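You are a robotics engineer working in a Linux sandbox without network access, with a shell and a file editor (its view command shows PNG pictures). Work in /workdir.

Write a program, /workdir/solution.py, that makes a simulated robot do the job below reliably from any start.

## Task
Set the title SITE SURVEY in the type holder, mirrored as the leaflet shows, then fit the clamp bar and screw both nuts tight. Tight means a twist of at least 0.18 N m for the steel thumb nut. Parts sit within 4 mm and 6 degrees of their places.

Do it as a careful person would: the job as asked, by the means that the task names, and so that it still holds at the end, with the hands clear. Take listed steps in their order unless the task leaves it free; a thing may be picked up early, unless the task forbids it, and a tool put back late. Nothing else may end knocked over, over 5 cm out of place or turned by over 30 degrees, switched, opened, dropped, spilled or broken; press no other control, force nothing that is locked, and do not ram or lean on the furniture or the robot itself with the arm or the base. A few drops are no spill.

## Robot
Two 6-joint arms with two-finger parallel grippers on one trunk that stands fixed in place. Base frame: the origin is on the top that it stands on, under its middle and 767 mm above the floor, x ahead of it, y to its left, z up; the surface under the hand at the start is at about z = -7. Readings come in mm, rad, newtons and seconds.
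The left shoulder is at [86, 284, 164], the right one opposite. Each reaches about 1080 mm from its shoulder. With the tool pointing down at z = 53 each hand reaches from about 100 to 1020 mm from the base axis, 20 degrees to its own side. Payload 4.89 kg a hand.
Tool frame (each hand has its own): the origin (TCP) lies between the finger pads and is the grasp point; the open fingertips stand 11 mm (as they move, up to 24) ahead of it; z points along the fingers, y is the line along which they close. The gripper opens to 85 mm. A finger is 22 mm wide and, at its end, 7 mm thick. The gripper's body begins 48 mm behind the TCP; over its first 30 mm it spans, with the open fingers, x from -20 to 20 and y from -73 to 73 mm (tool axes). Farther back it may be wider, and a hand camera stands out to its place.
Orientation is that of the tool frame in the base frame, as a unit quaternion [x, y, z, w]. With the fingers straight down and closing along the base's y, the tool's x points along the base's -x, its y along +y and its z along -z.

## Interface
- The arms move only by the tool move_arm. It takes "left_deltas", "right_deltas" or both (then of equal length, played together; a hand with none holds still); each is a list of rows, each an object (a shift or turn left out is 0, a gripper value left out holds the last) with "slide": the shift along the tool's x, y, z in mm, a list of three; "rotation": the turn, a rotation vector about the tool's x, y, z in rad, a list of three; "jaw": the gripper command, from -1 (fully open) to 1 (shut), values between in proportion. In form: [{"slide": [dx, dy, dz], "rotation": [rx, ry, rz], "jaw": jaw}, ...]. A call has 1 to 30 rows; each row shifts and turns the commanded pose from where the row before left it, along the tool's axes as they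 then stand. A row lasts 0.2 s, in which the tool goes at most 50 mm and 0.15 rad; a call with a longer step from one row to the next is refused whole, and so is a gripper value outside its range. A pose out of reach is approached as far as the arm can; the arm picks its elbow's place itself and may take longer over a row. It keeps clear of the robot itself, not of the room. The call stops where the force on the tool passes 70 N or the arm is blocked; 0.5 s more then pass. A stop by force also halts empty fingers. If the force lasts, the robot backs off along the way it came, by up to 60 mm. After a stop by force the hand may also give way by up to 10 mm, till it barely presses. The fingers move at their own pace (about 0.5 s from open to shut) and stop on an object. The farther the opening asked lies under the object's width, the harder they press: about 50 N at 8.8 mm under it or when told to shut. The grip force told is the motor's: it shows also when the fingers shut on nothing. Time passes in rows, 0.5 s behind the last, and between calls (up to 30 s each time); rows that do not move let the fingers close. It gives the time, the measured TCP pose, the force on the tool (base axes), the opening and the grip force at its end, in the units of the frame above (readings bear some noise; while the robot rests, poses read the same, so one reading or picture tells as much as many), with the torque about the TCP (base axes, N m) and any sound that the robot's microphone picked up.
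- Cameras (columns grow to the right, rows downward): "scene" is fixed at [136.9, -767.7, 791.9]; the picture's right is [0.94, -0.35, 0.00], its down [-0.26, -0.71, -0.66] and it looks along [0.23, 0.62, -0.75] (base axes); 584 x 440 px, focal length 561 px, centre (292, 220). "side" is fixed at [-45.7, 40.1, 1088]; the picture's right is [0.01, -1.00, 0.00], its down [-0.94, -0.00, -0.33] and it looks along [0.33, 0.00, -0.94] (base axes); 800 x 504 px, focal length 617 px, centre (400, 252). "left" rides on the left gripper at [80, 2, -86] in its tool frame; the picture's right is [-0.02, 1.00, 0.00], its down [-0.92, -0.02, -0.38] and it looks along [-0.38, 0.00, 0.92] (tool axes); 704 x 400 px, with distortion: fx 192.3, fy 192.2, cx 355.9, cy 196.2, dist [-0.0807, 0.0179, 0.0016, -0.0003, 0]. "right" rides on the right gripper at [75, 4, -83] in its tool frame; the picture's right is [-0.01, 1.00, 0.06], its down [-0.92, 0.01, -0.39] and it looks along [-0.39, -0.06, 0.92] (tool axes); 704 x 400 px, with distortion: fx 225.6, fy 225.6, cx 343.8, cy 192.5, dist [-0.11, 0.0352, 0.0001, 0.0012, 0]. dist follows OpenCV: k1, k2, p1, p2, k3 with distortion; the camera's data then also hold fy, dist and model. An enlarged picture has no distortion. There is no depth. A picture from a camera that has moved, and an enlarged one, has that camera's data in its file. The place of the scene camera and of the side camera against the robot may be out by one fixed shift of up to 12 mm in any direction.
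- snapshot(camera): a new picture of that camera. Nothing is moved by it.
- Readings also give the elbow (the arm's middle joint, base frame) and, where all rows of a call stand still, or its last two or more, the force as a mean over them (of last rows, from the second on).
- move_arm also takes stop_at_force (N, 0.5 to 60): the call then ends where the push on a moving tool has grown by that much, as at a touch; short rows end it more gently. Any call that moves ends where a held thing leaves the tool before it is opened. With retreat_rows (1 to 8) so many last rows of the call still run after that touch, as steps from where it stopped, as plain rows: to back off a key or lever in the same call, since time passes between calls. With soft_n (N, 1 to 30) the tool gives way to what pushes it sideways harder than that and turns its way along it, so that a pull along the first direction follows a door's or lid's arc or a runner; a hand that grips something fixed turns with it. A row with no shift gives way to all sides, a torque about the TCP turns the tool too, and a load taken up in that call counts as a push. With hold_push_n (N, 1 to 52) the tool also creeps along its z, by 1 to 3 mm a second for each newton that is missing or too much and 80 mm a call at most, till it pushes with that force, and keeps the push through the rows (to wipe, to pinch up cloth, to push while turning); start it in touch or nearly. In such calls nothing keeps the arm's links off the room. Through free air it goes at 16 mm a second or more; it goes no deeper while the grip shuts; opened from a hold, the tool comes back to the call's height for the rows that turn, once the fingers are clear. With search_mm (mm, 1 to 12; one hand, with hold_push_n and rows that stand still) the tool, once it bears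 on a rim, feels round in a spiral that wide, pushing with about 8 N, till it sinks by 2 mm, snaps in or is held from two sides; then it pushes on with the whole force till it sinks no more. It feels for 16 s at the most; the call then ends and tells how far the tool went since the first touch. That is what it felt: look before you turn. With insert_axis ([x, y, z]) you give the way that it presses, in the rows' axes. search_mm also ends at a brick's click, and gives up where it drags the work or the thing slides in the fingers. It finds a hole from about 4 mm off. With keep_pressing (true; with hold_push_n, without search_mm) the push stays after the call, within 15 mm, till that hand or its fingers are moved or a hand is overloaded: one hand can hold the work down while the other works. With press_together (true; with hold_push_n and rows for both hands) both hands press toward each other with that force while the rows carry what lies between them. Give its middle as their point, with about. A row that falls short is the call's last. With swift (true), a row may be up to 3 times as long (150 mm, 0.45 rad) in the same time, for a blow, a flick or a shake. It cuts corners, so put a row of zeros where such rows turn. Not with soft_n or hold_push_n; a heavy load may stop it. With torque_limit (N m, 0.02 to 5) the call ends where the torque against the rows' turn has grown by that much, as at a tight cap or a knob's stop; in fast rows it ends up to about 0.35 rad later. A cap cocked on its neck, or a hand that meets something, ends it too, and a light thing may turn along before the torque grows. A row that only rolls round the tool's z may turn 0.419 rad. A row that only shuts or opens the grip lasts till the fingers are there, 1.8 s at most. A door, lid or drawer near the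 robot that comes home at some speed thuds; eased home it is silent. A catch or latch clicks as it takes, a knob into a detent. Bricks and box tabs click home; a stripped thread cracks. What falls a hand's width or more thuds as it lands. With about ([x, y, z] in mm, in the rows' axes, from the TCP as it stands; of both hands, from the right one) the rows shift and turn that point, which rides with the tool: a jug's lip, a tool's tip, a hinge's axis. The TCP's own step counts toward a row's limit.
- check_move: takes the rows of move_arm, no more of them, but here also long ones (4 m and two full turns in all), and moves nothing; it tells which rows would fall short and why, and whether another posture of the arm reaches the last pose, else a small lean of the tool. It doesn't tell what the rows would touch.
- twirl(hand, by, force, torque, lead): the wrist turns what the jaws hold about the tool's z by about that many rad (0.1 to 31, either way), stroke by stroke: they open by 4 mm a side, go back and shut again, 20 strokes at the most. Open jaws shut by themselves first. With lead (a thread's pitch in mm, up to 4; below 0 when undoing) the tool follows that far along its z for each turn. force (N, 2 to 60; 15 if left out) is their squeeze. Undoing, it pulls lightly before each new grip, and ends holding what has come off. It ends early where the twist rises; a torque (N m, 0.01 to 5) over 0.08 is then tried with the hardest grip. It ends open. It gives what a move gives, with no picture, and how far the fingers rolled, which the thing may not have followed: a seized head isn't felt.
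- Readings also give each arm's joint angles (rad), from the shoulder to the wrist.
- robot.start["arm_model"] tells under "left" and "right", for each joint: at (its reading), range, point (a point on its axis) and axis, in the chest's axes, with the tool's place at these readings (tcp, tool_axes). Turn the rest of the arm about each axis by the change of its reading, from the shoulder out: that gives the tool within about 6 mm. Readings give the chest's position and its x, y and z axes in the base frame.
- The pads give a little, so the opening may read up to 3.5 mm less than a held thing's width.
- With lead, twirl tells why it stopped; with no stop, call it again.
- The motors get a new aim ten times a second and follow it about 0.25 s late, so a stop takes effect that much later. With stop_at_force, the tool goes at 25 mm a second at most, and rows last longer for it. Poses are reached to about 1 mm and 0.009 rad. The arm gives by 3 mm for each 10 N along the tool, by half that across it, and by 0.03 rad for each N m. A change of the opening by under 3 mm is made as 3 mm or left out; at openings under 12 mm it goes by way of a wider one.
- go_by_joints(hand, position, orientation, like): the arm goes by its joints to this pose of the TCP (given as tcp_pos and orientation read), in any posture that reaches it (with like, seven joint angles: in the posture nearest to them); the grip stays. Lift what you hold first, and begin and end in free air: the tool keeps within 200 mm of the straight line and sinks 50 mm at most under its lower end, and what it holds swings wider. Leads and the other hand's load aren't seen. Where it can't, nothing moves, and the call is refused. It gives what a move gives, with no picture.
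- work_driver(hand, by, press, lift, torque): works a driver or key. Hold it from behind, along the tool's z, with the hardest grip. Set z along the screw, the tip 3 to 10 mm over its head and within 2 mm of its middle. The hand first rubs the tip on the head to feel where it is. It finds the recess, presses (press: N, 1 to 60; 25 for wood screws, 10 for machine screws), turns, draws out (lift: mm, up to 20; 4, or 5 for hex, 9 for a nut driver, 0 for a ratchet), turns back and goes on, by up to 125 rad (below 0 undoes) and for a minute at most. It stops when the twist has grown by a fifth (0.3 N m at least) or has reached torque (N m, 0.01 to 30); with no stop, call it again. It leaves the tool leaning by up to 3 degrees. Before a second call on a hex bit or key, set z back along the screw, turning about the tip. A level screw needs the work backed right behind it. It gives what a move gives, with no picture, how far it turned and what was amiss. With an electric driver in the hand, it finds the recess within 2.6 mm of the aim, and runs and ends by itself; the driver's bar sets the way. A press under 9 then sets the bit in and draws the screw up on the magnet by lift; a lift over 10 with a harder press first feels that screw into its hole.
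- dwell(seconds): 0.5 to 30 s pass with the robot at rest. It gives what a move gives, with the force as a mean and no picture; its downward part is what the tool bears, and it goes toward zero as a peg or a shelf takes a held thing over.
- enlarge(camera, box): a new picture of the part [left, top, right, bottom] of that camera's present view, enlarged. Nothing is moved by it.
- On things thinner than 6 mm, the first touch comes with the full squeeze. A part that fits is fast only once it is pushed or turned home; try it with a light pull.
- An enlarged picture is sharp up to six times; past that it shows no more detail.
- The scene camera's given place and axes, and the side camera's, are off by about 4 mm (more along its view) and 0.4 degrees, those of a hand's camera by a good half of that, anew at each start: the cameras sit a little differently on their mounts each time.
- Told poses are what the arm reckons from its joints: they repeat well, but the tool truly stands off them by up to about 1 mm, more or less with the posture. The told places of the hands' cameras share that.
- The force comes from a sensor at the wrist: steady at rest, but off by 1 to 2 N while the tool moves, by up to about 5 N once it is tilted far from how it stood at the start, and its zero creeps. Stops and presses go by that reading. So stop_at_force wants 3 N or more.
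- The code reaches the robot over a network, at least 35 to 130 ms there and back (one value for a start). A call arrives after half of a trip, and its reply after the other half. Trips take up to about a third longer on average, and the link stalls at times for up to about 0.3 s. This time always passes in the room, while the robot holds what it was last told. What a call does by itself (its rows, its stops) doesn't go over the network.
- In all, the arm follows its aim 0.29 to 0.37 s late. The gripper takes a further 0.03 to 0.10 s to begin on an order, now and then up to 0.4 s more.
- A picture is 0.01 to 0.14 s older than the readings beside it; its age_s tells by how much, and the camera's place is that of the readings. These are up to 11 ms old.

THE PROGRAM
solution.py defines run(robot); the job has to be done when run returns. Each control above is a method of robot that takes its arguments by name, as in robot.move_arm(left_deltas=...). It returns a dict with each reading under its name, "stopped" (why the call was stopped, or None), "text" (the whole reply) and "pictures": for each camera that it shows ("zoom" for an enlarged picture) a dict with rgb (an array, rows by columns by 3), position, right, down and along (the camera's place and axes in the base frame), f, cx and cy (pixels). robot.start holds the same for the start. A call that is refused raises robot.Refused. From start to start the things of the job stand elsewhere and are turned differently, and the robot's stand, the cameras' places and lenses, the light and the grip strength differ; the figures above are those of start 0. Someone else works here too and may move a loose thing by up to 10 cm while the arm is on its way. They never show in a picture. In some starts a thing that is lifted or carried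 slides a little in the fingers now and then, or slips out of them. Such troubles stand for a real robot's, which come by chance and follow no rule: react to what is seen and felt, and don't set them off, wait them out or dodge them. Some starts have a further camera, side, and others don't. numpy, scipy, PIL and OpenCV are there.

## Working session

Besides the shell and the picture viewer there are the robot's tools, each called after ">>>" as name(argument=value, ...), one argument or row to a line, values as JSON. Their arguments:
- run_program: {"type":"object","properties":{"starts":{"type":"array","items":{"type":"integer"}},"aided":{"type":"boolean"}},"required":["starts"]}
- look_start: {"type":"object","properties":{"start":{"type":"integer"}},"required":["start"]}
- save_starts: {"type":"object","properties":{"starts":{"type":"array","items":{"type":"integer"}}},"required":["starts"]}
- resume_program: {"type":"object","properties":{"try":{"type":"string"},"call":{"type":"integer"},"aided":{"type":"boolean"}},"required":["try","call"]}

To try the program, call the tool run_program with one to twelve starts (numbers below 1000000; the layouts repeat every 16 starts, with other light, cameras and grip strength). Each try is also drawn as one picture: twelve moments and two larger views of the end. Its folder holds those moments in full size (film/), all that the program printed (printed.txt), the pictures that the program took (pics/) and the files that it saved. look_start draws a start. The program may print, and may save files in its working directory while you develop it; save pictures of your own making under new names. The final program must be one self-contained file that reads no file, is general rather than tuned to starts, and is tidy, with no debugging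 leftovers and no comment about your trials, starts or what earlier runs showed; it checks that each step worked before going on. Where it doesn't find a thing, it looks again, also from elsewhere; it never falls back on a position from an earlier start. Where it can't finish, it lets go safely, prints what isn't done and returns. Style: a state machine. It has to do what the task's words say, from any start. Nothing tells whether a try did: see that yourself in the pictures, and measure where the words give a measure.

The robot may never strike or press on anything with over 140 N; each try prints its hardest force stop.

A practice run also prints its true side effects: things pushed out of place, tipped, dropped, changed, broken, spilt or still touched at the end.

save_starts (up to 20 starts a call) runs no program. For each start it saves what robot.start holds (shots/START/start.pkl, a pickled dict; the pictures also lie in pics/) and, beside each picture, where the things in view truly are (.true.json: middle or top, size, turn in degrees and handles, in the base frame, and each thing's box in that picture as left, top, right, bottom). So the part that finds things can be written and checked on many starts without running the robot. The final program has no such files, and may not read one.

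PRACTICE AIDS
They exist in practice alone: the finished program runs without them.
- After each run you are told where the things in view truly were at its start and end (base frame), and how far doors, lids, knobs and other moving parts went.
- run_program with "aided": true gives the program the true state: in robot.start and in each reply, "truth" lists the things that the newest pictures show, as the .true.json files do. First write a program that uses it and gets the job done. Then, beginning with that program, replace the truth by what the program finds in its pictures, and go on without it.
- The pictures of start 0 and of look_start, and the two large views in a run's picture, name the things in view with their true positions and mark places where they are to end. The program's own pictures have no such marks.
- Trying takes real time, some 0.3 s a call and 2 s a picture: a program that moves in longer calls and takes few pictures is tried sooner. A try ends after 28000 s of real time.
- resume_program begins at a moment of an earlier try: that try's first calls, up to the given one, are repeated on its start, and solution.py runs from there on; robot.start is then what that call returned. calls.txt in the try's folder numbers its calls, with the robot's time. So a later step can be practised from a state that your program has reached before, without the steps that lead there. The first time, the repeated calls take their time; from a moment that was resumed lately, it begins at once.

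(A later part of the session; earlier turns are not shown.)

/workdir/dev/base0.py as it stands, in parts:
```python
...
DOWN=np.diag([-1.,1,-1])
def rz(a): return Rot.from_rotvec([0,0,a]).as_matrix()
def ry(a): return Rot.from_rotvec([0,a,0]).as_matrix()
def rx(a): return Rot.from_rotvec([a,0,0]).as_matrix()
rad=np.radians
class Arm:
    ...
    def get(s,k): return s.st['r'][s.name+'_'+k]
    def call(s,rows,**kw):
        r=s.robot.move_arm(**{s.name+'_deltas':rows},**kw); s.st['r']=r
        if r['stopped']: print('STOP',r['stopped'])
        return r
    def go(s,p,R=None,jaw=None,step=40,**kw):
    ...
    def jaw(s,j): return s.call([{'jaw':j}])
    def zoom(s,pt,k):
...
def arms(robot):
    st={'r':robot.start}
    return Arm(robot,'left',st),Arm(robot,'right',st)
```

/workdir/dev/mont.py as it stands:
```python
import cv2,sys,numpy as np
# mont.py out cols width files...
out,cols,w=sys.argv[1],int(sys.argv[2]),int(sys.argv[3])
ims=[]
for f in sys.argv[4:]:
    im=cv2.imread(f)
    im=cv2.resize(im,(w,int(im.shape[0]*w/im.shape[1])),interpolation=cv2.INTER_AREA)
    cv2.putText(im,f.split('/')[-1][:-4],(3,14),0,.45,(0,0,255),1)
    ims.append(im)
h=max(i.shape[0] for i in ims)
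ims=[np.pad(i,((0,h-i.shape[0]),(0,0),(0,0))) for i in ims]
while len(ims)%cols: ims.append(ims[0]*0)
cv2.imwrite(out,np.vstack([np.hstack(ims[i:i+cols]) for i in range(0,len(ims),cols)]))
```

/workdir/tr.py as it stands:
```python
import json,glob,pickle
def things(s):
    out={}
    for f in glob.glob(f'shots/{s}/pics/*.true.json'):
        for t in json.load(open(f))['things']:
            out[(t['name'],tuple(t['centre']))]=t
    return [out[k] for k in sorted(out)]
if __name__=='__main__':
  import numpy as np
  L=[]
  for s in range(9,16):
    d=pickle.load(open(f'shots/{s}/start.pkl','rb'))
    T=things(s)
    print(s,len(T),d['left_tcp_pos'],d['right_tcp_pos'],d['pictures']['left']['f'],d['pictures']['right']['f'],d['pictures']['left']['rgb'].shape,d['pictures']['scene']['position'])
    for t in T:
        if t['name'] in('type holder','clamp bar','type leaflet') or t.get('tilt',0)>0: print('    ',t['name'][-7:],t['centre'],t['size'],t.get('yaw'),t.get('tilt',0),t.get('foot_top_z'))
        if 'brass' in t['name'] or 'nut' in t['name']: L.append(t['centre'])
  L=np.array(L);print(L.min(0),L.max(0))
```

View /workdir/pics/a.png

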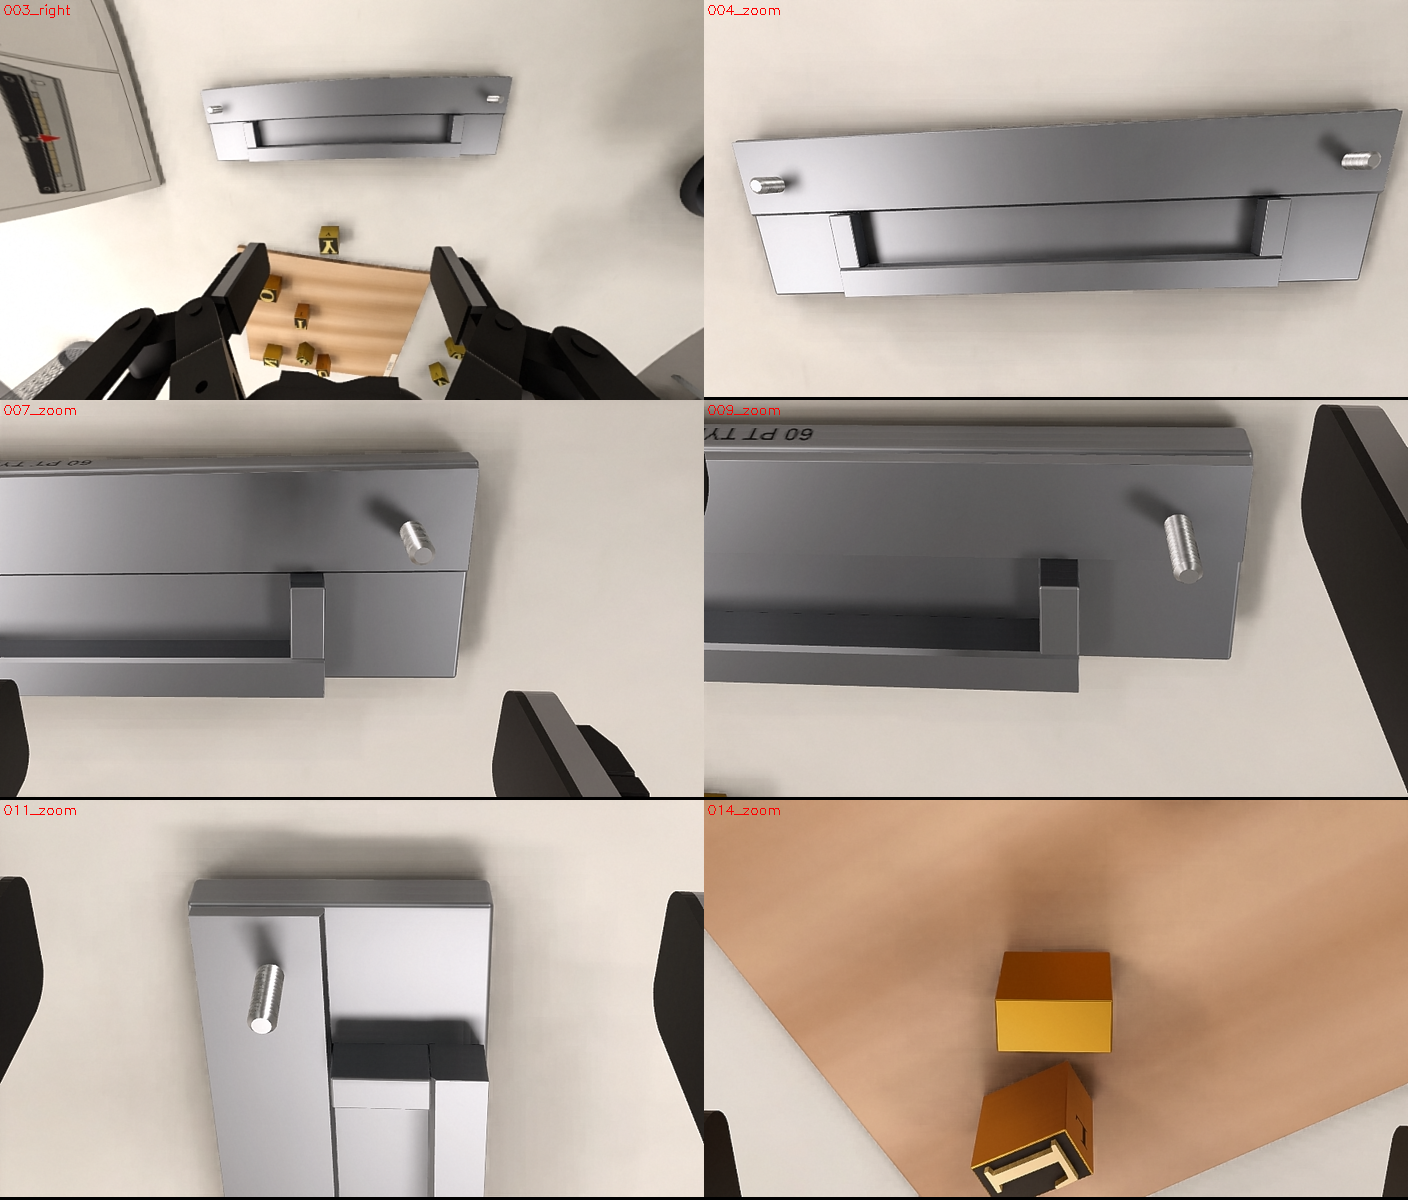

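View /workdir/pics/b.png

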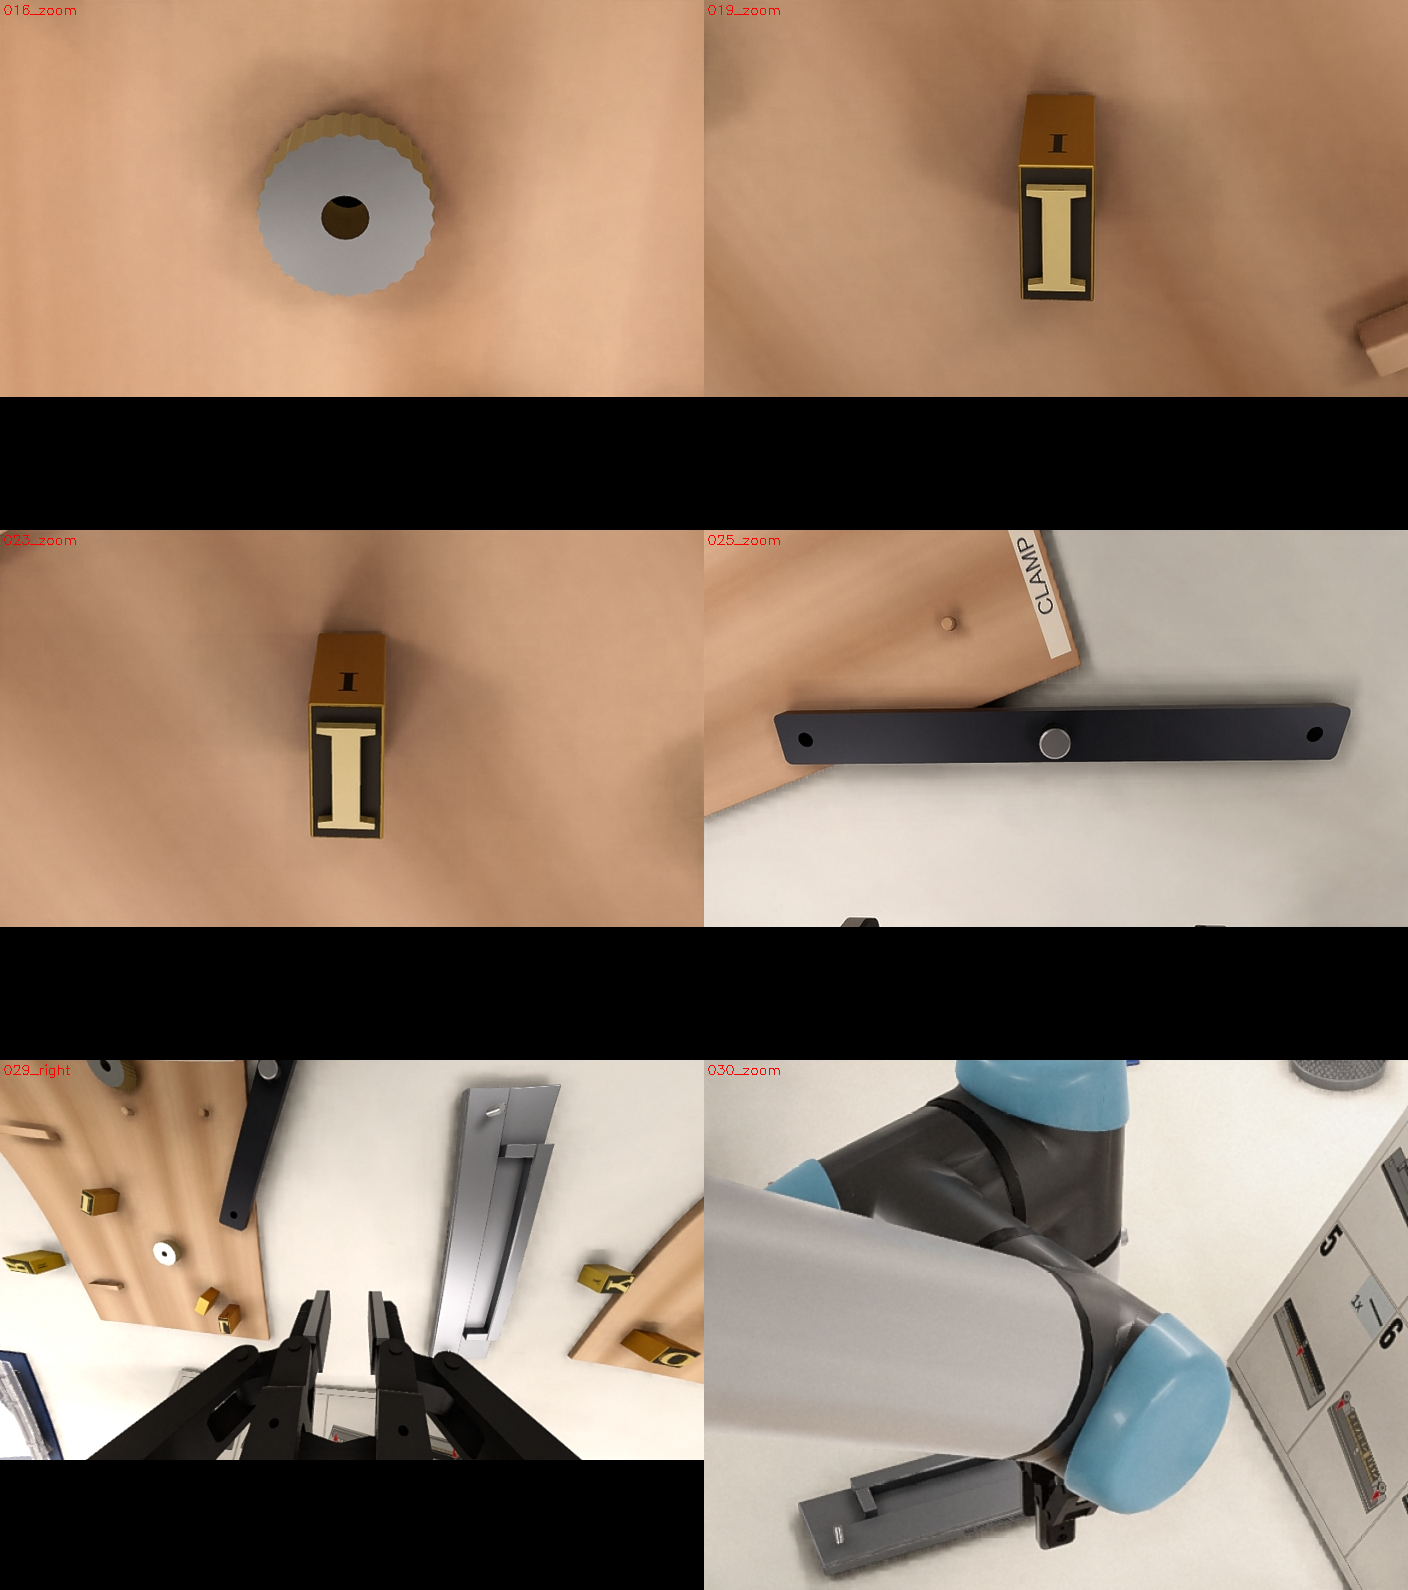

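```bash
cd /workdir
cat >> dev/base0.py <<'E'
LOG=[]
def keep(tag,A,r):
    p=r['pictures'].get('zoom') or r['pictures'][A.name]
    LOG.append(dict(tag=tag,arm=A.name,pic=p,p=A.p,R=A.R,gap=A.get('finger_gap'),q=A.get('joint angles')))
def save(): pickle.dump(LOG,open('log.pkl','wb'))
E
cat dev/base0.py > solution.py; cat >> solution.py <<'E'
def run(robot):
    L,R=arms(robot)
    H=np.array([351,-40,10.])
    for A in (R,L):
        sg=1 if A is L else -1
        A.go([400,sg*200,260],DOWN)
        A.go([200,0,90],DOWN)
        for j in (-1,-.3,.3,.8):
            A.jaw(j);A.call([{}])
            g=A.get('finger_gap')
            if g>50:
                for s in(-1,1): keep('fing',A,A.zoom(A.p+A.R@[0,s*g/2,0],3.5))
            else: keep('fing',A,A.zoom(A.p+A.R@[0,0,5],3.5))
        A.jaw(-1)
        for yaw,tilt,roll in ((90,0,0),(90,20,0),(90,-25,0),(70,0,25),(110,0,-25),(0,0,0),(-90,0,0),(-90,20,0),(-70,0,-25)):
            Rm=rz(rad(yaw))@DOWN@ry(rad(-tilt))@rx(rad(roll))
            p=H-Rm@[70,0,115]
            A.go(p,Rm)
            if yaw!=0: keep('hold',A,A.zoom(H,2.1))
            for s in(-1,1): keep('hold',A,A.zoom(H+[s*85,0,0],4))
        if A is R:
            A.go([330,-200,120],DOWN)
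            for ax in range(3):
                for i in range(8):
                    d=[0,0,0];d[ax]=.25 if i<5 else -.25
                    A.call([{'slide':d}]);print(A.p,A.get('joint angles'))
        A.go([400,sg*330,250],DOWN)
    R.go([400,-130,230],DOWN);L.go([400,130,200],rz(rad(-90))@DOWN@ry(rad(-20)))
    for yaw,j in ((0,-1),(90,-1),(90,.4),(-90,.4)):
        R.go([400,-130,100],rz(rad(yaw))@DOWN,jaw=j);R.call([{}])
        keep('hand',L,L.zoom(R.p+[0,0,70],2.5));LOG[-1]['other']=(R.p,R.R)
    save()
E
```

```text
(no output)
```

>>> run_program(
  starts=[0],
  aided=true,
)

```text
start 0: the program ran to its end; ended at 122 s after 145 calls; force stops 0; side effects: none; picture: runs/004_start0/film.png
truly, at the start (base frame, mm): type holder middle [351.0, -40.0, 7.0], turned 1.0 degrees; brass letter s middle [211.0, 250.0, 4.0], turned 68.0 degrees; brass letter i middle [301.0, -372.0, 10.0], turned 57.0 degrees; brass letter t middle [410.0, 184.0, 11.0], turned -3.0 degrees; brass letter e middle [227.0, 121.0, 4.0], turned 14.0 degrees; brass space middle [402.0, -296.0, 9.0], turned 56.0 degrees; brass letter s middle [414.0, 262.0, 11.0], turned 35.0 degrees; brass letter u middle [391.0, 289.0, 11.0], turned 8.0 degrees; brass letter r middle [364.0, -480.0, 4.0], turned -12.0 degrees; brass letter v middle [222.0, 313.0, 4.0], turned 40.0 degrees; brass letter e middle [187.0, -419.0, 10.0], turned -156.0 degrees; brass letter y middle [373.0, 75.0, 4.0], turned 2.0 degrees; clamp bar middle [218.0, -205.0, 6.0], turned -24.0 degrees; steel thumb nut middle [351.0, -326.0, 4.0], turned 63.0 degrees; steel thumb nut middle [210.0, -321.0, 4.0], turned 116.0 degrees; type leaflet middle [628.0, -186.0, 120.0], turned -93.0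 degrees
truly, at the end (base frame, mm): type holder middle [351.0, -40.0, 7.0], turned 1.0 degrees; brass letter s middle [211.0, 250.0, 4.0], turned 68.0 degrees; brass letter i middle [301.0, -372.0, 10.0], turned 57.0 degrees; brass letter t middle [410.0, 184.0, 11.0], turned -3.0 degrees; brass letter e middle [227.0, 121.0, 4.0], turned 14.0 degrees; brass space middle [402.0, -296.0, 9.0], turned 56.0 degrees; brass letter s middle [414.0, 262.0, 11.0], turned 35.0 degrees; brass letter u middle [391.0, 289.0, 11.0], turned 8.0 degrees; brass letter r middle [364.0, -480.0, 4.0], turned -12.0 degrees; brass letter v middle [222.0, 313.0, 4.0], turned 40.0 degrees; brass letter e middle [187.0, -419.0, 10.0], turned -156.0 degrees; brass letter y middle [373.0, 75.0, 4.0], turned 2.0 degrees; clamp bar middle [218.0, -205.0, 6.0], turned -24.0 degrees; steel thumb nut middle [351.0, -326.0, 4.0], turned 63.0 degrees; steel thumb nut middle [210.0, -321.0, 4.0], turned 116.0 degrees; brass letter l middle [422.0, -275.0, 11.0], turned -97.0 degrees
[ 330.1 -199.7  119.7] [0.291, -0.251, 0.0, 2.398, 2.143, 1.574, 0.291]
[ 330.1 -199.7  119.7] [0.291, -0.251, 0.0, 2.398, 2.143, 1.574, 0.291]
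[ 330.1 -199.7  119.7] [0.291, -0.251, 0.0, 2.398, 2.143, 1.574, 0.291]
[ 330.1 -199.7  119.7] [0.291, -0.251, 0.0, 2.398, 2.143, 1.574, 0.291]
[ 329.4 -199.5  119.8] [0.293, -0.253, 0.0, 2.4, 2.143, 1.574, 0.293]
[ 329.5 -199.5  119.8] [0.293, -0.253, 0.0, 2.4, 2.143, 1.574, 0.293]
[ 329.5 -199.5  119.8] [0.293, -0.253, 0.0, 2.4, 2.143, 1.574, 0.293]
[ 330.3 -199.8  119.7] [0.291, -0.251, 0.0, 2.398, 2.143, 1.574, 0.291]
[ 330.2 -199.8  119.7] [0.291, -0.251, 0.0, 2.398, 2.143, 1.574, 0.291]
[ 330.2 -199.8  119.7] [0.291, -0.251, 0.0, 2.398, 2.143, 1.574, 0.291]
[ 330.2 -199.8  119.7] [0.291, -0.251, 0.0, 2.398, 2.143, 1.574, 0.291]
[ 330.2 -199.8  119.7] [0.291, -0.251, 0.0, 2.398, 2.143, 1.574, 0.291]
[ 329.7 -198.6  119.8] [0.297, -0.25, 0.0, 2.398, 2.145, 1.574, 0.295]
[ 329.6 -198.6  119.8] [0.297, -0.251, 0.0, 2.398, 2.145, 1.574, 0.295]
[ 330.1 -199.5  119.4] [0.291, -0.251, 0.0, 2.398, 2.143, 1.574, 0.291]
[ 330.1 -199.5  119.4] [0.291, -0.251, 0.0, 2.398, 2.145, 1.574, 0.291]
[ 330.1 -199.5  119.5] [0.291, -0.251, 0.0, 2.398, 2.145, 1.574, 0.291]
[ 330.1 -199.5  119.4] [0.291, -0.251, 0.0, 2.398, 2.143, 1.574, 0.291]
[ 330.1 -199.5  119.4] [0.291, -0.251, 0.0, 2.398, 2.143, 1.574, 0.291]
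[ 330.1 -199.5  119.5] [0.291, -0.251, 0.0, 2.398, 2.145, 1.574, 0.291]
[ 330.2 -199.7  118.6] [0.291, -0.25, 0.0, 2.4, 2.149, 1.574, 0.291]
[ 330.2 -199.7  118.6] [0.291, -0.25, 0.0, 2.4, 2.149, 1.574, 0.291]
[ 330.  -199.8  119.6] [0.291, -0.251, 0.0, 2.398, 2.145, 1.574, 0.291]
[ 330.  -199.8  119.6] [0.291, -0.251, 0.0, 2.398, 2.145, 1.574, 0.291]
```

>>> save_starts(
  starts=[16,18,26,32,100002],
)

```text
shots/16: start.pkl, pics/000_scene.true.json, pics/000_right.true.json, pics/000_left.true.json, pics/000_side.true.json
shots/18: start.pkl, pics/000_scene.true.json, pics/000_right.true.json, pics/000_left.true.json, pics/000_side.true.json
shots/26: start.pkl, pics/000_scene.true.json, pics/000_right.true.json, pics/000_left.true.json, pics/000_side.true.json
shots/32: start.pkl, pics/000_scene.true.json, pics/000_right.true.json, pics/000_left.true.json, pics/000_side.true.json
shots/100002: start.pkl, pics/000_scene.true.json, pics/000_right.true.json, pics/000_left.true.json, pics/000_side.true.json
```

```bash
cd /workdir; python3 -c "
from tr import *
for s in (0,16,32,2,18,100002,10,26):
    print(s,[(t['name'][-3:],[int(c) for c in t['centre']],t.get('yaw'),t.get('tilt')) for t in things(s) if t['name'][-3:] in('r u','r t','der','r r')],[t['size'] for t in things(s) if t['name'][-3:]=='der'])
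import pickle,cv2,numpy as np
L=pickle.load(open('runs/004_start0/log.pkl','rb'))
print([(i,l['tag'],l['gap']) for i,l in enumerate(L) if l['tag']!='hold'])
ims=[cv2.resize(l['pic']['rgb'][:,:,::-1],(528,300)) for l in L[:6]+L[-4:]]
ims+=[ims[0]*0]*2
cv2.imwrite('pics/a.png',np.vstack([np.hstack(ims[i:i+3]) for i in range(0,12,3)]))
"
```

```text
0 [('r r', [364, -480, 4], -12.0, 0), ('r t', [410, 184, 11], -3.0, 0), ('r u', [391, 289, 11], 8.0, 0), ('der', [351, -40, 7], 1.0, 0)] [[246.0, 61.0, 27.0]]
16 [('r r', [364, -480, 4], -12.0, 0), ('r t', [410, 184, 11], -3.0, 0), ('r u', [391, 289, 11], 8.0, 0), ('der', [351, -40, 7], 1.0, 0)] [[246.0, 61.0, 27.0]]
32 [('r r', [364, -480, 4], -12.0, 0), ('r t', [410, 184, 11], -3.0, 0), ('r u', [391, 289, 11], 8.0, 0), ('der', [351, -40, 7], 1.0, 0)] [[246.0, 61.0, 27.0]]
2 [('r r', [188, -256, 5], -143.0, 0), ('r t', [459, 241, 5], -43.0, 0), ('r u', [201, 93, 2], -129.0, 90), ('der', [369, -101, 7], 176.0, 0)] [[243.0, 61.0, 27.0]]
18 [('r r', [188, -256, 5], -143.0, 0), ('r t', [459, 241, 5], -43.0, 0), ('r u', [201, 92, 2], 51.0, 90), ('der', [369, -101, 7], 176.0, 0)] [[243.0, 61.0, 27.0]]
100002 [('r r', [188, -256, 5], -143.0, 0), ('r t', [459, 241, 5], -43.0, 0), ('r u', [201, 92, 2], 51.0, 90), ('der', [369, -101, 7], 176.0, 0)] [[243.0, 61.0, 27.0]]
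10 [('r r', [507, -160, 11], -91.0, 21), ('r t', [541, 279, 4], 93.0, 90), ('r u', [341, -283, 14], -176.0, 0), ('der', [451, 45, 11], -61.0, 0)] [[252.0, 63.0, 28.0]]
26 [('r r', [519, -161, 7], -91.0, 90), ('r t', [542, 280, 4], 171.0, 90), ('r u', [341, -283, 14], -176.0, 0), ('der', [451, 45, 11], -61.0, 0)] [[252.0, 63.0, 28.0]]
[(0, 'fing', 85.1), (1, 'fing', 85.1), (2, 'fing', 55.3), (3, 'fing', 55.3), (4, 'fing', 30.1), (5, 'fing', 8.5), (32, 'fing', 85.1), (33, 'fing', 85.1), (34, 'fing', 55.3), (35, 'fing', 55.3), (36, 'fing', 30.4), (37, 'fing', 8.8), (64, 'hand', 85.1), (65, 'hand', 85.1), (66, 'hand', 85.1), (67, 'hand', 85.1)]
```

View /workdir/pics/a.png

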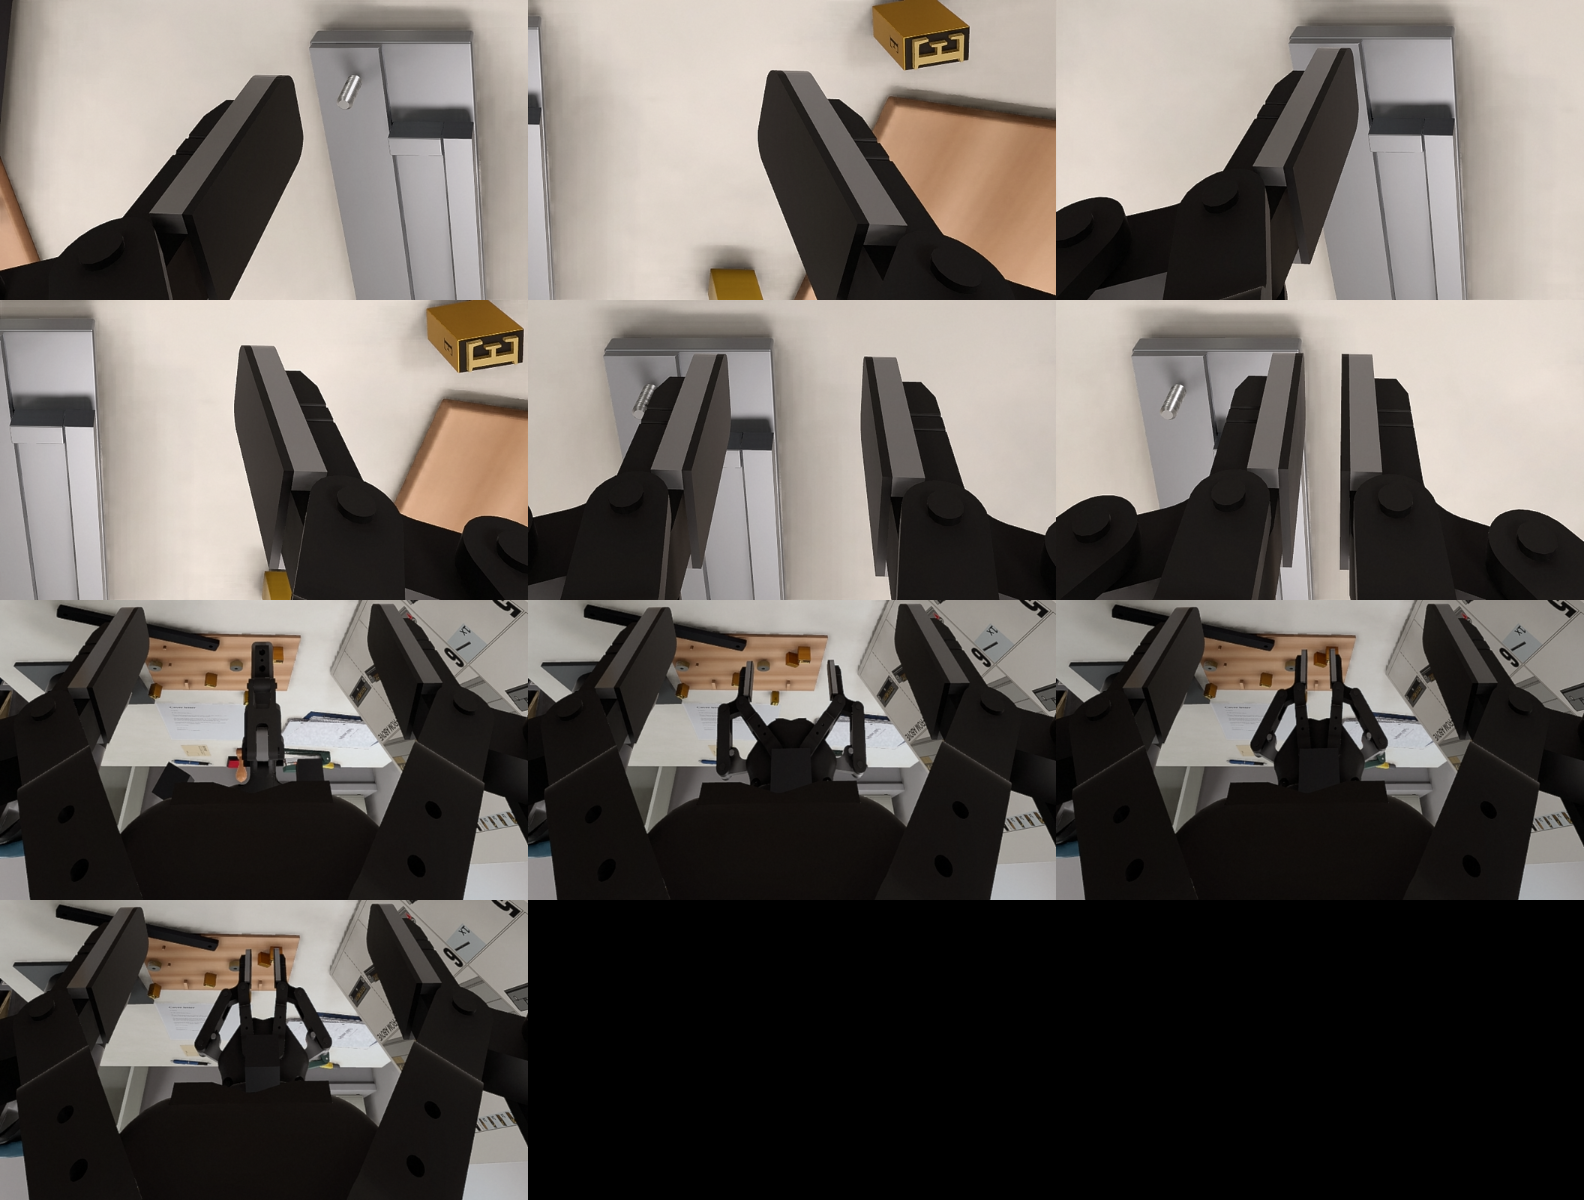

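>>> save_starts(
  starts=[17,19,20,21,22,23,24,25,27,28,29,30,31,33,34,35,36,37,38,39],
)

```text
shots/17: start.pkl, pics/000_scene.true.json, pics/000_right.true.json, pics/000_left.true.json, pics/000_side.true.json
shots/19: start.pkl, pics/000_scene.true.json, pics/000_right.true.json, pics/000_left.true.json, pics/000_side.true.json
shots/20: start.pkl, pics/000_scene.true.json, pics/000_right.true.json, pics/000_left.true.json, pics/000_side.true.json
shots/21: start.pkl, pics/000_scene.true.json, pics/000_right.true.json, pics/000_left.true.json, pics/000_side.true.json
shots/22: start.pkl, pics/000_scene.true.json, pics/000_right.true.json, pics/000_left.true.json, pics/000_side.true.json
shots/23: start.pkl, pics/000_scene.true.json, pics/000_right.true.json, pics/000_left.true.json, pics/000_side.true.json
shots/24: start.pkl, pics/000_scene.true.json, pics/000_right.true.json, pics/000_left.true.json, pics/000_side.true.json
shots/25: start.pkl, pics/000_scene.true.json, pics/000_right.true.json, pics/000_left.true.json, pics/000_side.true.json
shots/27: start.pkl, pics/000_scene.true.json, pics/000_right.true.json, pics/000_left.true.json, pics/000_side.true.json
shots/28: start.pkl, pics/000_scene.true.json, pics/000_right.true.json, pics/000_left.true.json, pics/000_side.true.json
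shots/29: start.pkl, pics/000_scene.true.json, pics/000_right.true.json, pics/000_left.true.json, pics/000_side.true.json
shots/30: start.pkl, pics/000_scene.true.json, pics/000_right.true.json, pics/000_left.true.json, pics/000_side.true.json
shots/31: start.pkl, pics/000_scene.true.json, pics/000_right.true.json, pics/000_left.true.json, pics/000_side.true.json
shots/33: start.pkl, pics/000_scene.true.json, pics/000_right.true.json, pics/000_left.true.json, pics/000_side.true.json
shots/34: start.pkl, pics/000_scene.true.json, pics/000_right.true.json, pics/000_left.true.json, pics/000_side.true.json
shots/35: start.pkl, pics/000_scene.true.json, pics/000_right.true.json, pics/000_left.true.json, pics/000_side.true.json
shots/36: start.pkl, pics/000_scene.true.json, pics/000_right.true.json, pics/000_left.true.json, pics/000_side.true.json
shots/37: start.pkl, pics/000_scene.true.json, pics/000_right.true.json, pics/000_left.true.json, pics/000_side.true.json
shots/38: start.pkl, pics/000_scene.true.json, pics/000_right.true.json, pics/000_left.true.json, pics/000_side.true.json
shots/39: start.pkl, pics/000_scene.true.json, pics/000_right.true.json, pics/000_left.true.json, pics/000_side.true.json
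```

>>> save_starts(
  starts=[40,41,42,43,44,45,46,47,50,54,56,58,61,62,63,66,74,77,78,79],
)

```text
shots/40: start.pkl, pics/000_scene.true.json, pics/000_right.true.json, pics/000_left.true.json, pics/000_side.true.json
shots/41: start.pkl, pics/000_scene.true.json, pics/000_right.true.json, pics/000_left.true.json, pics/000_side.true.json
shots/42: start.pkl, pics/000_scene.true.json, pics/000_right.true.json, pics/000_left.true.json, pics/000_side.true.json
shots/43: start.pkl, pics/000_scene.true.json, pics/000_right.true.json, pics/000_left.true.json, pics/000_side.true.json
shots/44: start.pkl, pics/000_scene.true.json, pics/000_right.true.json, pics/000_left.true.json, pics/000_side.true.json
shots/45: start.pkl, pics/000_scene.true.json, pics/000_right.true.json, pics/000_left.true.json, pics/000_side.true.json
shots/46: start.pkl, pics/000_scene.true.json, pics/000_right.true.json, pics/000_left.true.json, pics/000_side.true.json
shots/47: start.pkl, pics/000_scene.true.json, pics/000_right.true.json, pics/000_left.true.json, pics/000_side.true.json
shots/50: start.pkl, pics/000_scene.true.json, pics/000_right.true.json, pics/000_left.true.json, pics/000_side.true.json
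shots/54: start.pkl, pics/000_scene.true.json, pics/000_right.true.json, pics/000_left.true.json, pics/000_side.true.json
shots/56: start.pkl, pics/000_scene.true.json, pics/000_right.true.json, pics/000_left.true.json, pics/000_side.true.json
shots/58: start.pkl, pics/000_scene.true.json, pics/000_right.true.json, pics/000_left.true.json, pics/000_side.true.json
shots/61: start.pkl, pics/000_scene.true.json, pics/000_right.true.json, pics/000_left.true.json, pics/000_side.true.json
shots/62: start.pkl, pics/000_scene.true.json, pics/000_right.true.json, pics/000_left.true.json, pics/000_side.true.json
shots/63: start.pkl, pics/000_scene.true.json, pics/000_right.true.json, pics/000_left.true.json, pics/000_side.true.json
shots/66: start.pkl, pics/000_scene.true.json, pics/000_right.true.json, pics/000_left.true.json, pics/000_side.true.json
shots/74: start.pkl, pics/000_scene.true.json, pics/000_right.true.json, pics/000_left.true.json, pics/000_side.true.json
shots/77: start.pkl, pics/000_scene.true.json, pics/000_right.true.json, pics/000_left.true.json, pics/000_side.true.json
shots/78: start.pkl, pics/000_scene.true.json, pics/000_right.true.json, pics/000_left.true.json, pics/000_side.true.json
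shots/79: start.pkl, pics/000_scene.true.json, pics/000_right.true.json, pics/000_left.true.json, pics/000_side.true.json
```

```bash
cd /workdir; python3 -c "
from tr import *
import os
for s in sorted(map(int,os.listdir('shots')),key=lambda s:(s%16,s)):
    T=[(t['name'][-5:],[int(c) for c in t['centre']],t.get('yaw'),t.get('tilt'),t['foot_top_z'][1]-t['foot_top_z'][0],t['size'][0]) for t in things(s) if t.get('tilt',0)>6 and t['name']!='pencil']
    if T: print(s%16,s,T)
import pickle,numpy as np
from scipy.spatial.transform import Rotation as Rot
M=[]
for s in os.listdir('shots'):
    d=pickle.load(open(f'shots/{s}/start.pkl','rb'))
    if 'side' not in d['pictures']: print('noside',s)
    for a in('left','right'):
        c=d['pictures'][a];R=Rot.from_quat(d[a+'_orientation']).as_matrix()
        M.append([*(R.T@(c['position']-d[a+'_tcp_pos'])),*(R.T@c['along']),c['f'],c['cx'],c['cy'],c['dist'][0],*d[a+'_tcp_pos'],*d[a+'_orientation']])
np.set_printoptions(precision=2,suppress=True,linewidth=200)
M=np.array(M);print(M.min(0));print(M.max(0))
for s in range(16): print(s,[(t['name'][-1],int(t['size'][0])) for t in things(s) if 'brass' in t['name']],[t['size'][0] for t in things(s) if t['name'][-3:] in('der','nut')][1:]) if s in(0,1,14) else 0
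"
```

```text
2 2 [('ter u', [201, 93, 2], -129.0, 90, 16.0, 16.0)]
2 18 [('ter u', [201, 92, 2], 51.0, 90, 16.0, 16.0)]
2 34 [('ter u', [201, 92, 2], 51.0, 90, 16.0, 16.0)]
2 50 [('ter u', [203, 95, 2], 51.0, 90, 16.0, 16.0)]
2 66 [('ter u', [202, 93, 2], 51.0, 90, 16.0, 16.0)]
2 100002 [('ter u', [201, 92, 2], 51.0, 90, 16.0, 16.0)]
6 6 [('ter v', [503, 252, 12], 135.0, 19, 30.0, 17.0)]
6 22 [('ter v', [504, 252, 12], 135.0, 18, 30.0, 17.0)]
6 38 [('ter v', [504, 252, 12], 135.0, 17, 30.0, 17.0)]
6 54 [('ter v', [504, 252, 12], 135.0, 18, 30.0, 17.0)]
8 8 [('p bar', [390, -422, 14], 167.0, 31, 31.0, 268.0)]
8 24 [('p bar', [390, -422, 14], 168.0, 32, 31.0, 268.0)]
8 40 [('p bar', [390, -422, 14], 167.0, 31, 31.0, 268.0)]
8 56 [('p bar', [390, -422, 14], 168.0, 32, 31.0, 268.0)]
10 10 [('ter r', [507, -160, 11], -91.0, 21, 29.0, 16.0), ('ter t', [541, 279, 4], 93.0, 90, 15.0, 15.0)]
10 26 [('ter r', [519, -161, 7], -91.0, 90, 21.0, 16.0), ('ter t', [542, 280, 4], 171.0, 90, 15.0, 15.0)]
10 42 [('ter r', [518, -161, 7], -91.0, 90, 21.0, 16.0), ('ter t', [544, 280, 4], -99.0, 90, 15.0, 15.0)]
10 58 [('ter r', [507, -160, 11], -91.0, 20, 29.0, 16.0), ('ter t', [538, 280, 4], -14.0, 90, 15.0, 15.0)]
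10 74 [('ter t', [540, 280, 4], -7.0, 90, 15.0, 15.0)]
13 13 [('ter e', [491, 218, 4], 49.0, 90, 13.0, 14.0)]
13 29 [('ter e', [490, 224, 4], -76.0, 90, 13.0, 14.0), ('ter t', [205, 420, 7], 3.0, 90, 21.0, 15.0)]
13 45 [('ter e', [491, 227, 4], 100.0, 90, 13.0, 14.0)]
13 61 [('ter e', [492, 227, 4], 72.0, 90, 13.0, 14.0), ('ter t', [208, 407, 11], 4.0, 20, 29.0, 15.0)]
13 77 [('ter e', [487, 227, 4], -1.0, 90, 13.0, 14.0), ('ter t', [203, 419, 7], 2.0, 90, 21.0, 15.0)]
14 14 [('ter r', [297, -174, -2], -49.0, 90, 15.0, 15.0)]
14 30 [('ter r', [299, -176, -2], 130.0, 90, 15.0, 15.0)]
14 46 [('ter r', [299, -176, -2], -50.0, 90, 15.0, 15.0)]
14 62 [('ter r', [307, -181, 4], 132.0, 17, 27.0, 15.0)]
14 78 [('ter r', [307, -181, 4], 132.0, 17, 27.0, 15.0)]
15 15 [('ter e', [218, -208, 13], 119.0, 29, 30.0, 14.0), ('p bar', [279, -346, 17], -6.0, 21, 26.0, 245.0)]
15 31 [('ter e', [215, -207, 12], 119.0, 19, 29.0, 14.0), ('p bar', [279, -345, 17], -6.0, 21, 26.0, 245.0)]
15 47 [('p bar', [279, -346, 17], -6.0, 21, 26.0, 245.0)]
15 63 [('ter e', [217, -208, 13], 119.0, 24, 29.0, 14.0), ('p bar', [279, -345, 17], -6.0, 21, 26.0, 245.0)]
15 79 [('ter e', [218, -209, 13], 118.0, 29, 30.0, 14.0), ('p bar', [279, -345, 17], -6.0, 21, 26.0, 245.0)]
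[  72.35   -6.7   -86.87   -0.51   -0.07    0.86  177.1   330.9   188.     -0.15  315.3  -366.4   231.8    -0.      1.     -0.     -0.  ]
[ 86.     5.9  -78.5   -0.35   0.07   0.93 321.8  373.1  212.    -0.08 673.5  746.4  347.1    0.     1.     0.     0.  ]
0 [('e', 13), ('e', 13), ('i', 10), ('r', 15), ('s', 12), ('s', 12), ('t', 14), ('u', 16), ('v', 17), ('y', 18), ('e', 11)] [23.0, 246.0]
1 [('e', 15), ('e', 15), ('i', 11), ('r', 17), ('s', 14), ('s', 14), ('t', 16), ('u', 18), ('v', 19), ('y', 21), ('e', 12)] [26.0, 277.0]
14 [('e', 13), ('e', 13), ('i', 9), ('r', 15), ('s', 12), ('s', 12), ('t', 14), ('u', 16), ('v', 17), ('y', 18), ('e', 10)] [22.0, 237.0]
```

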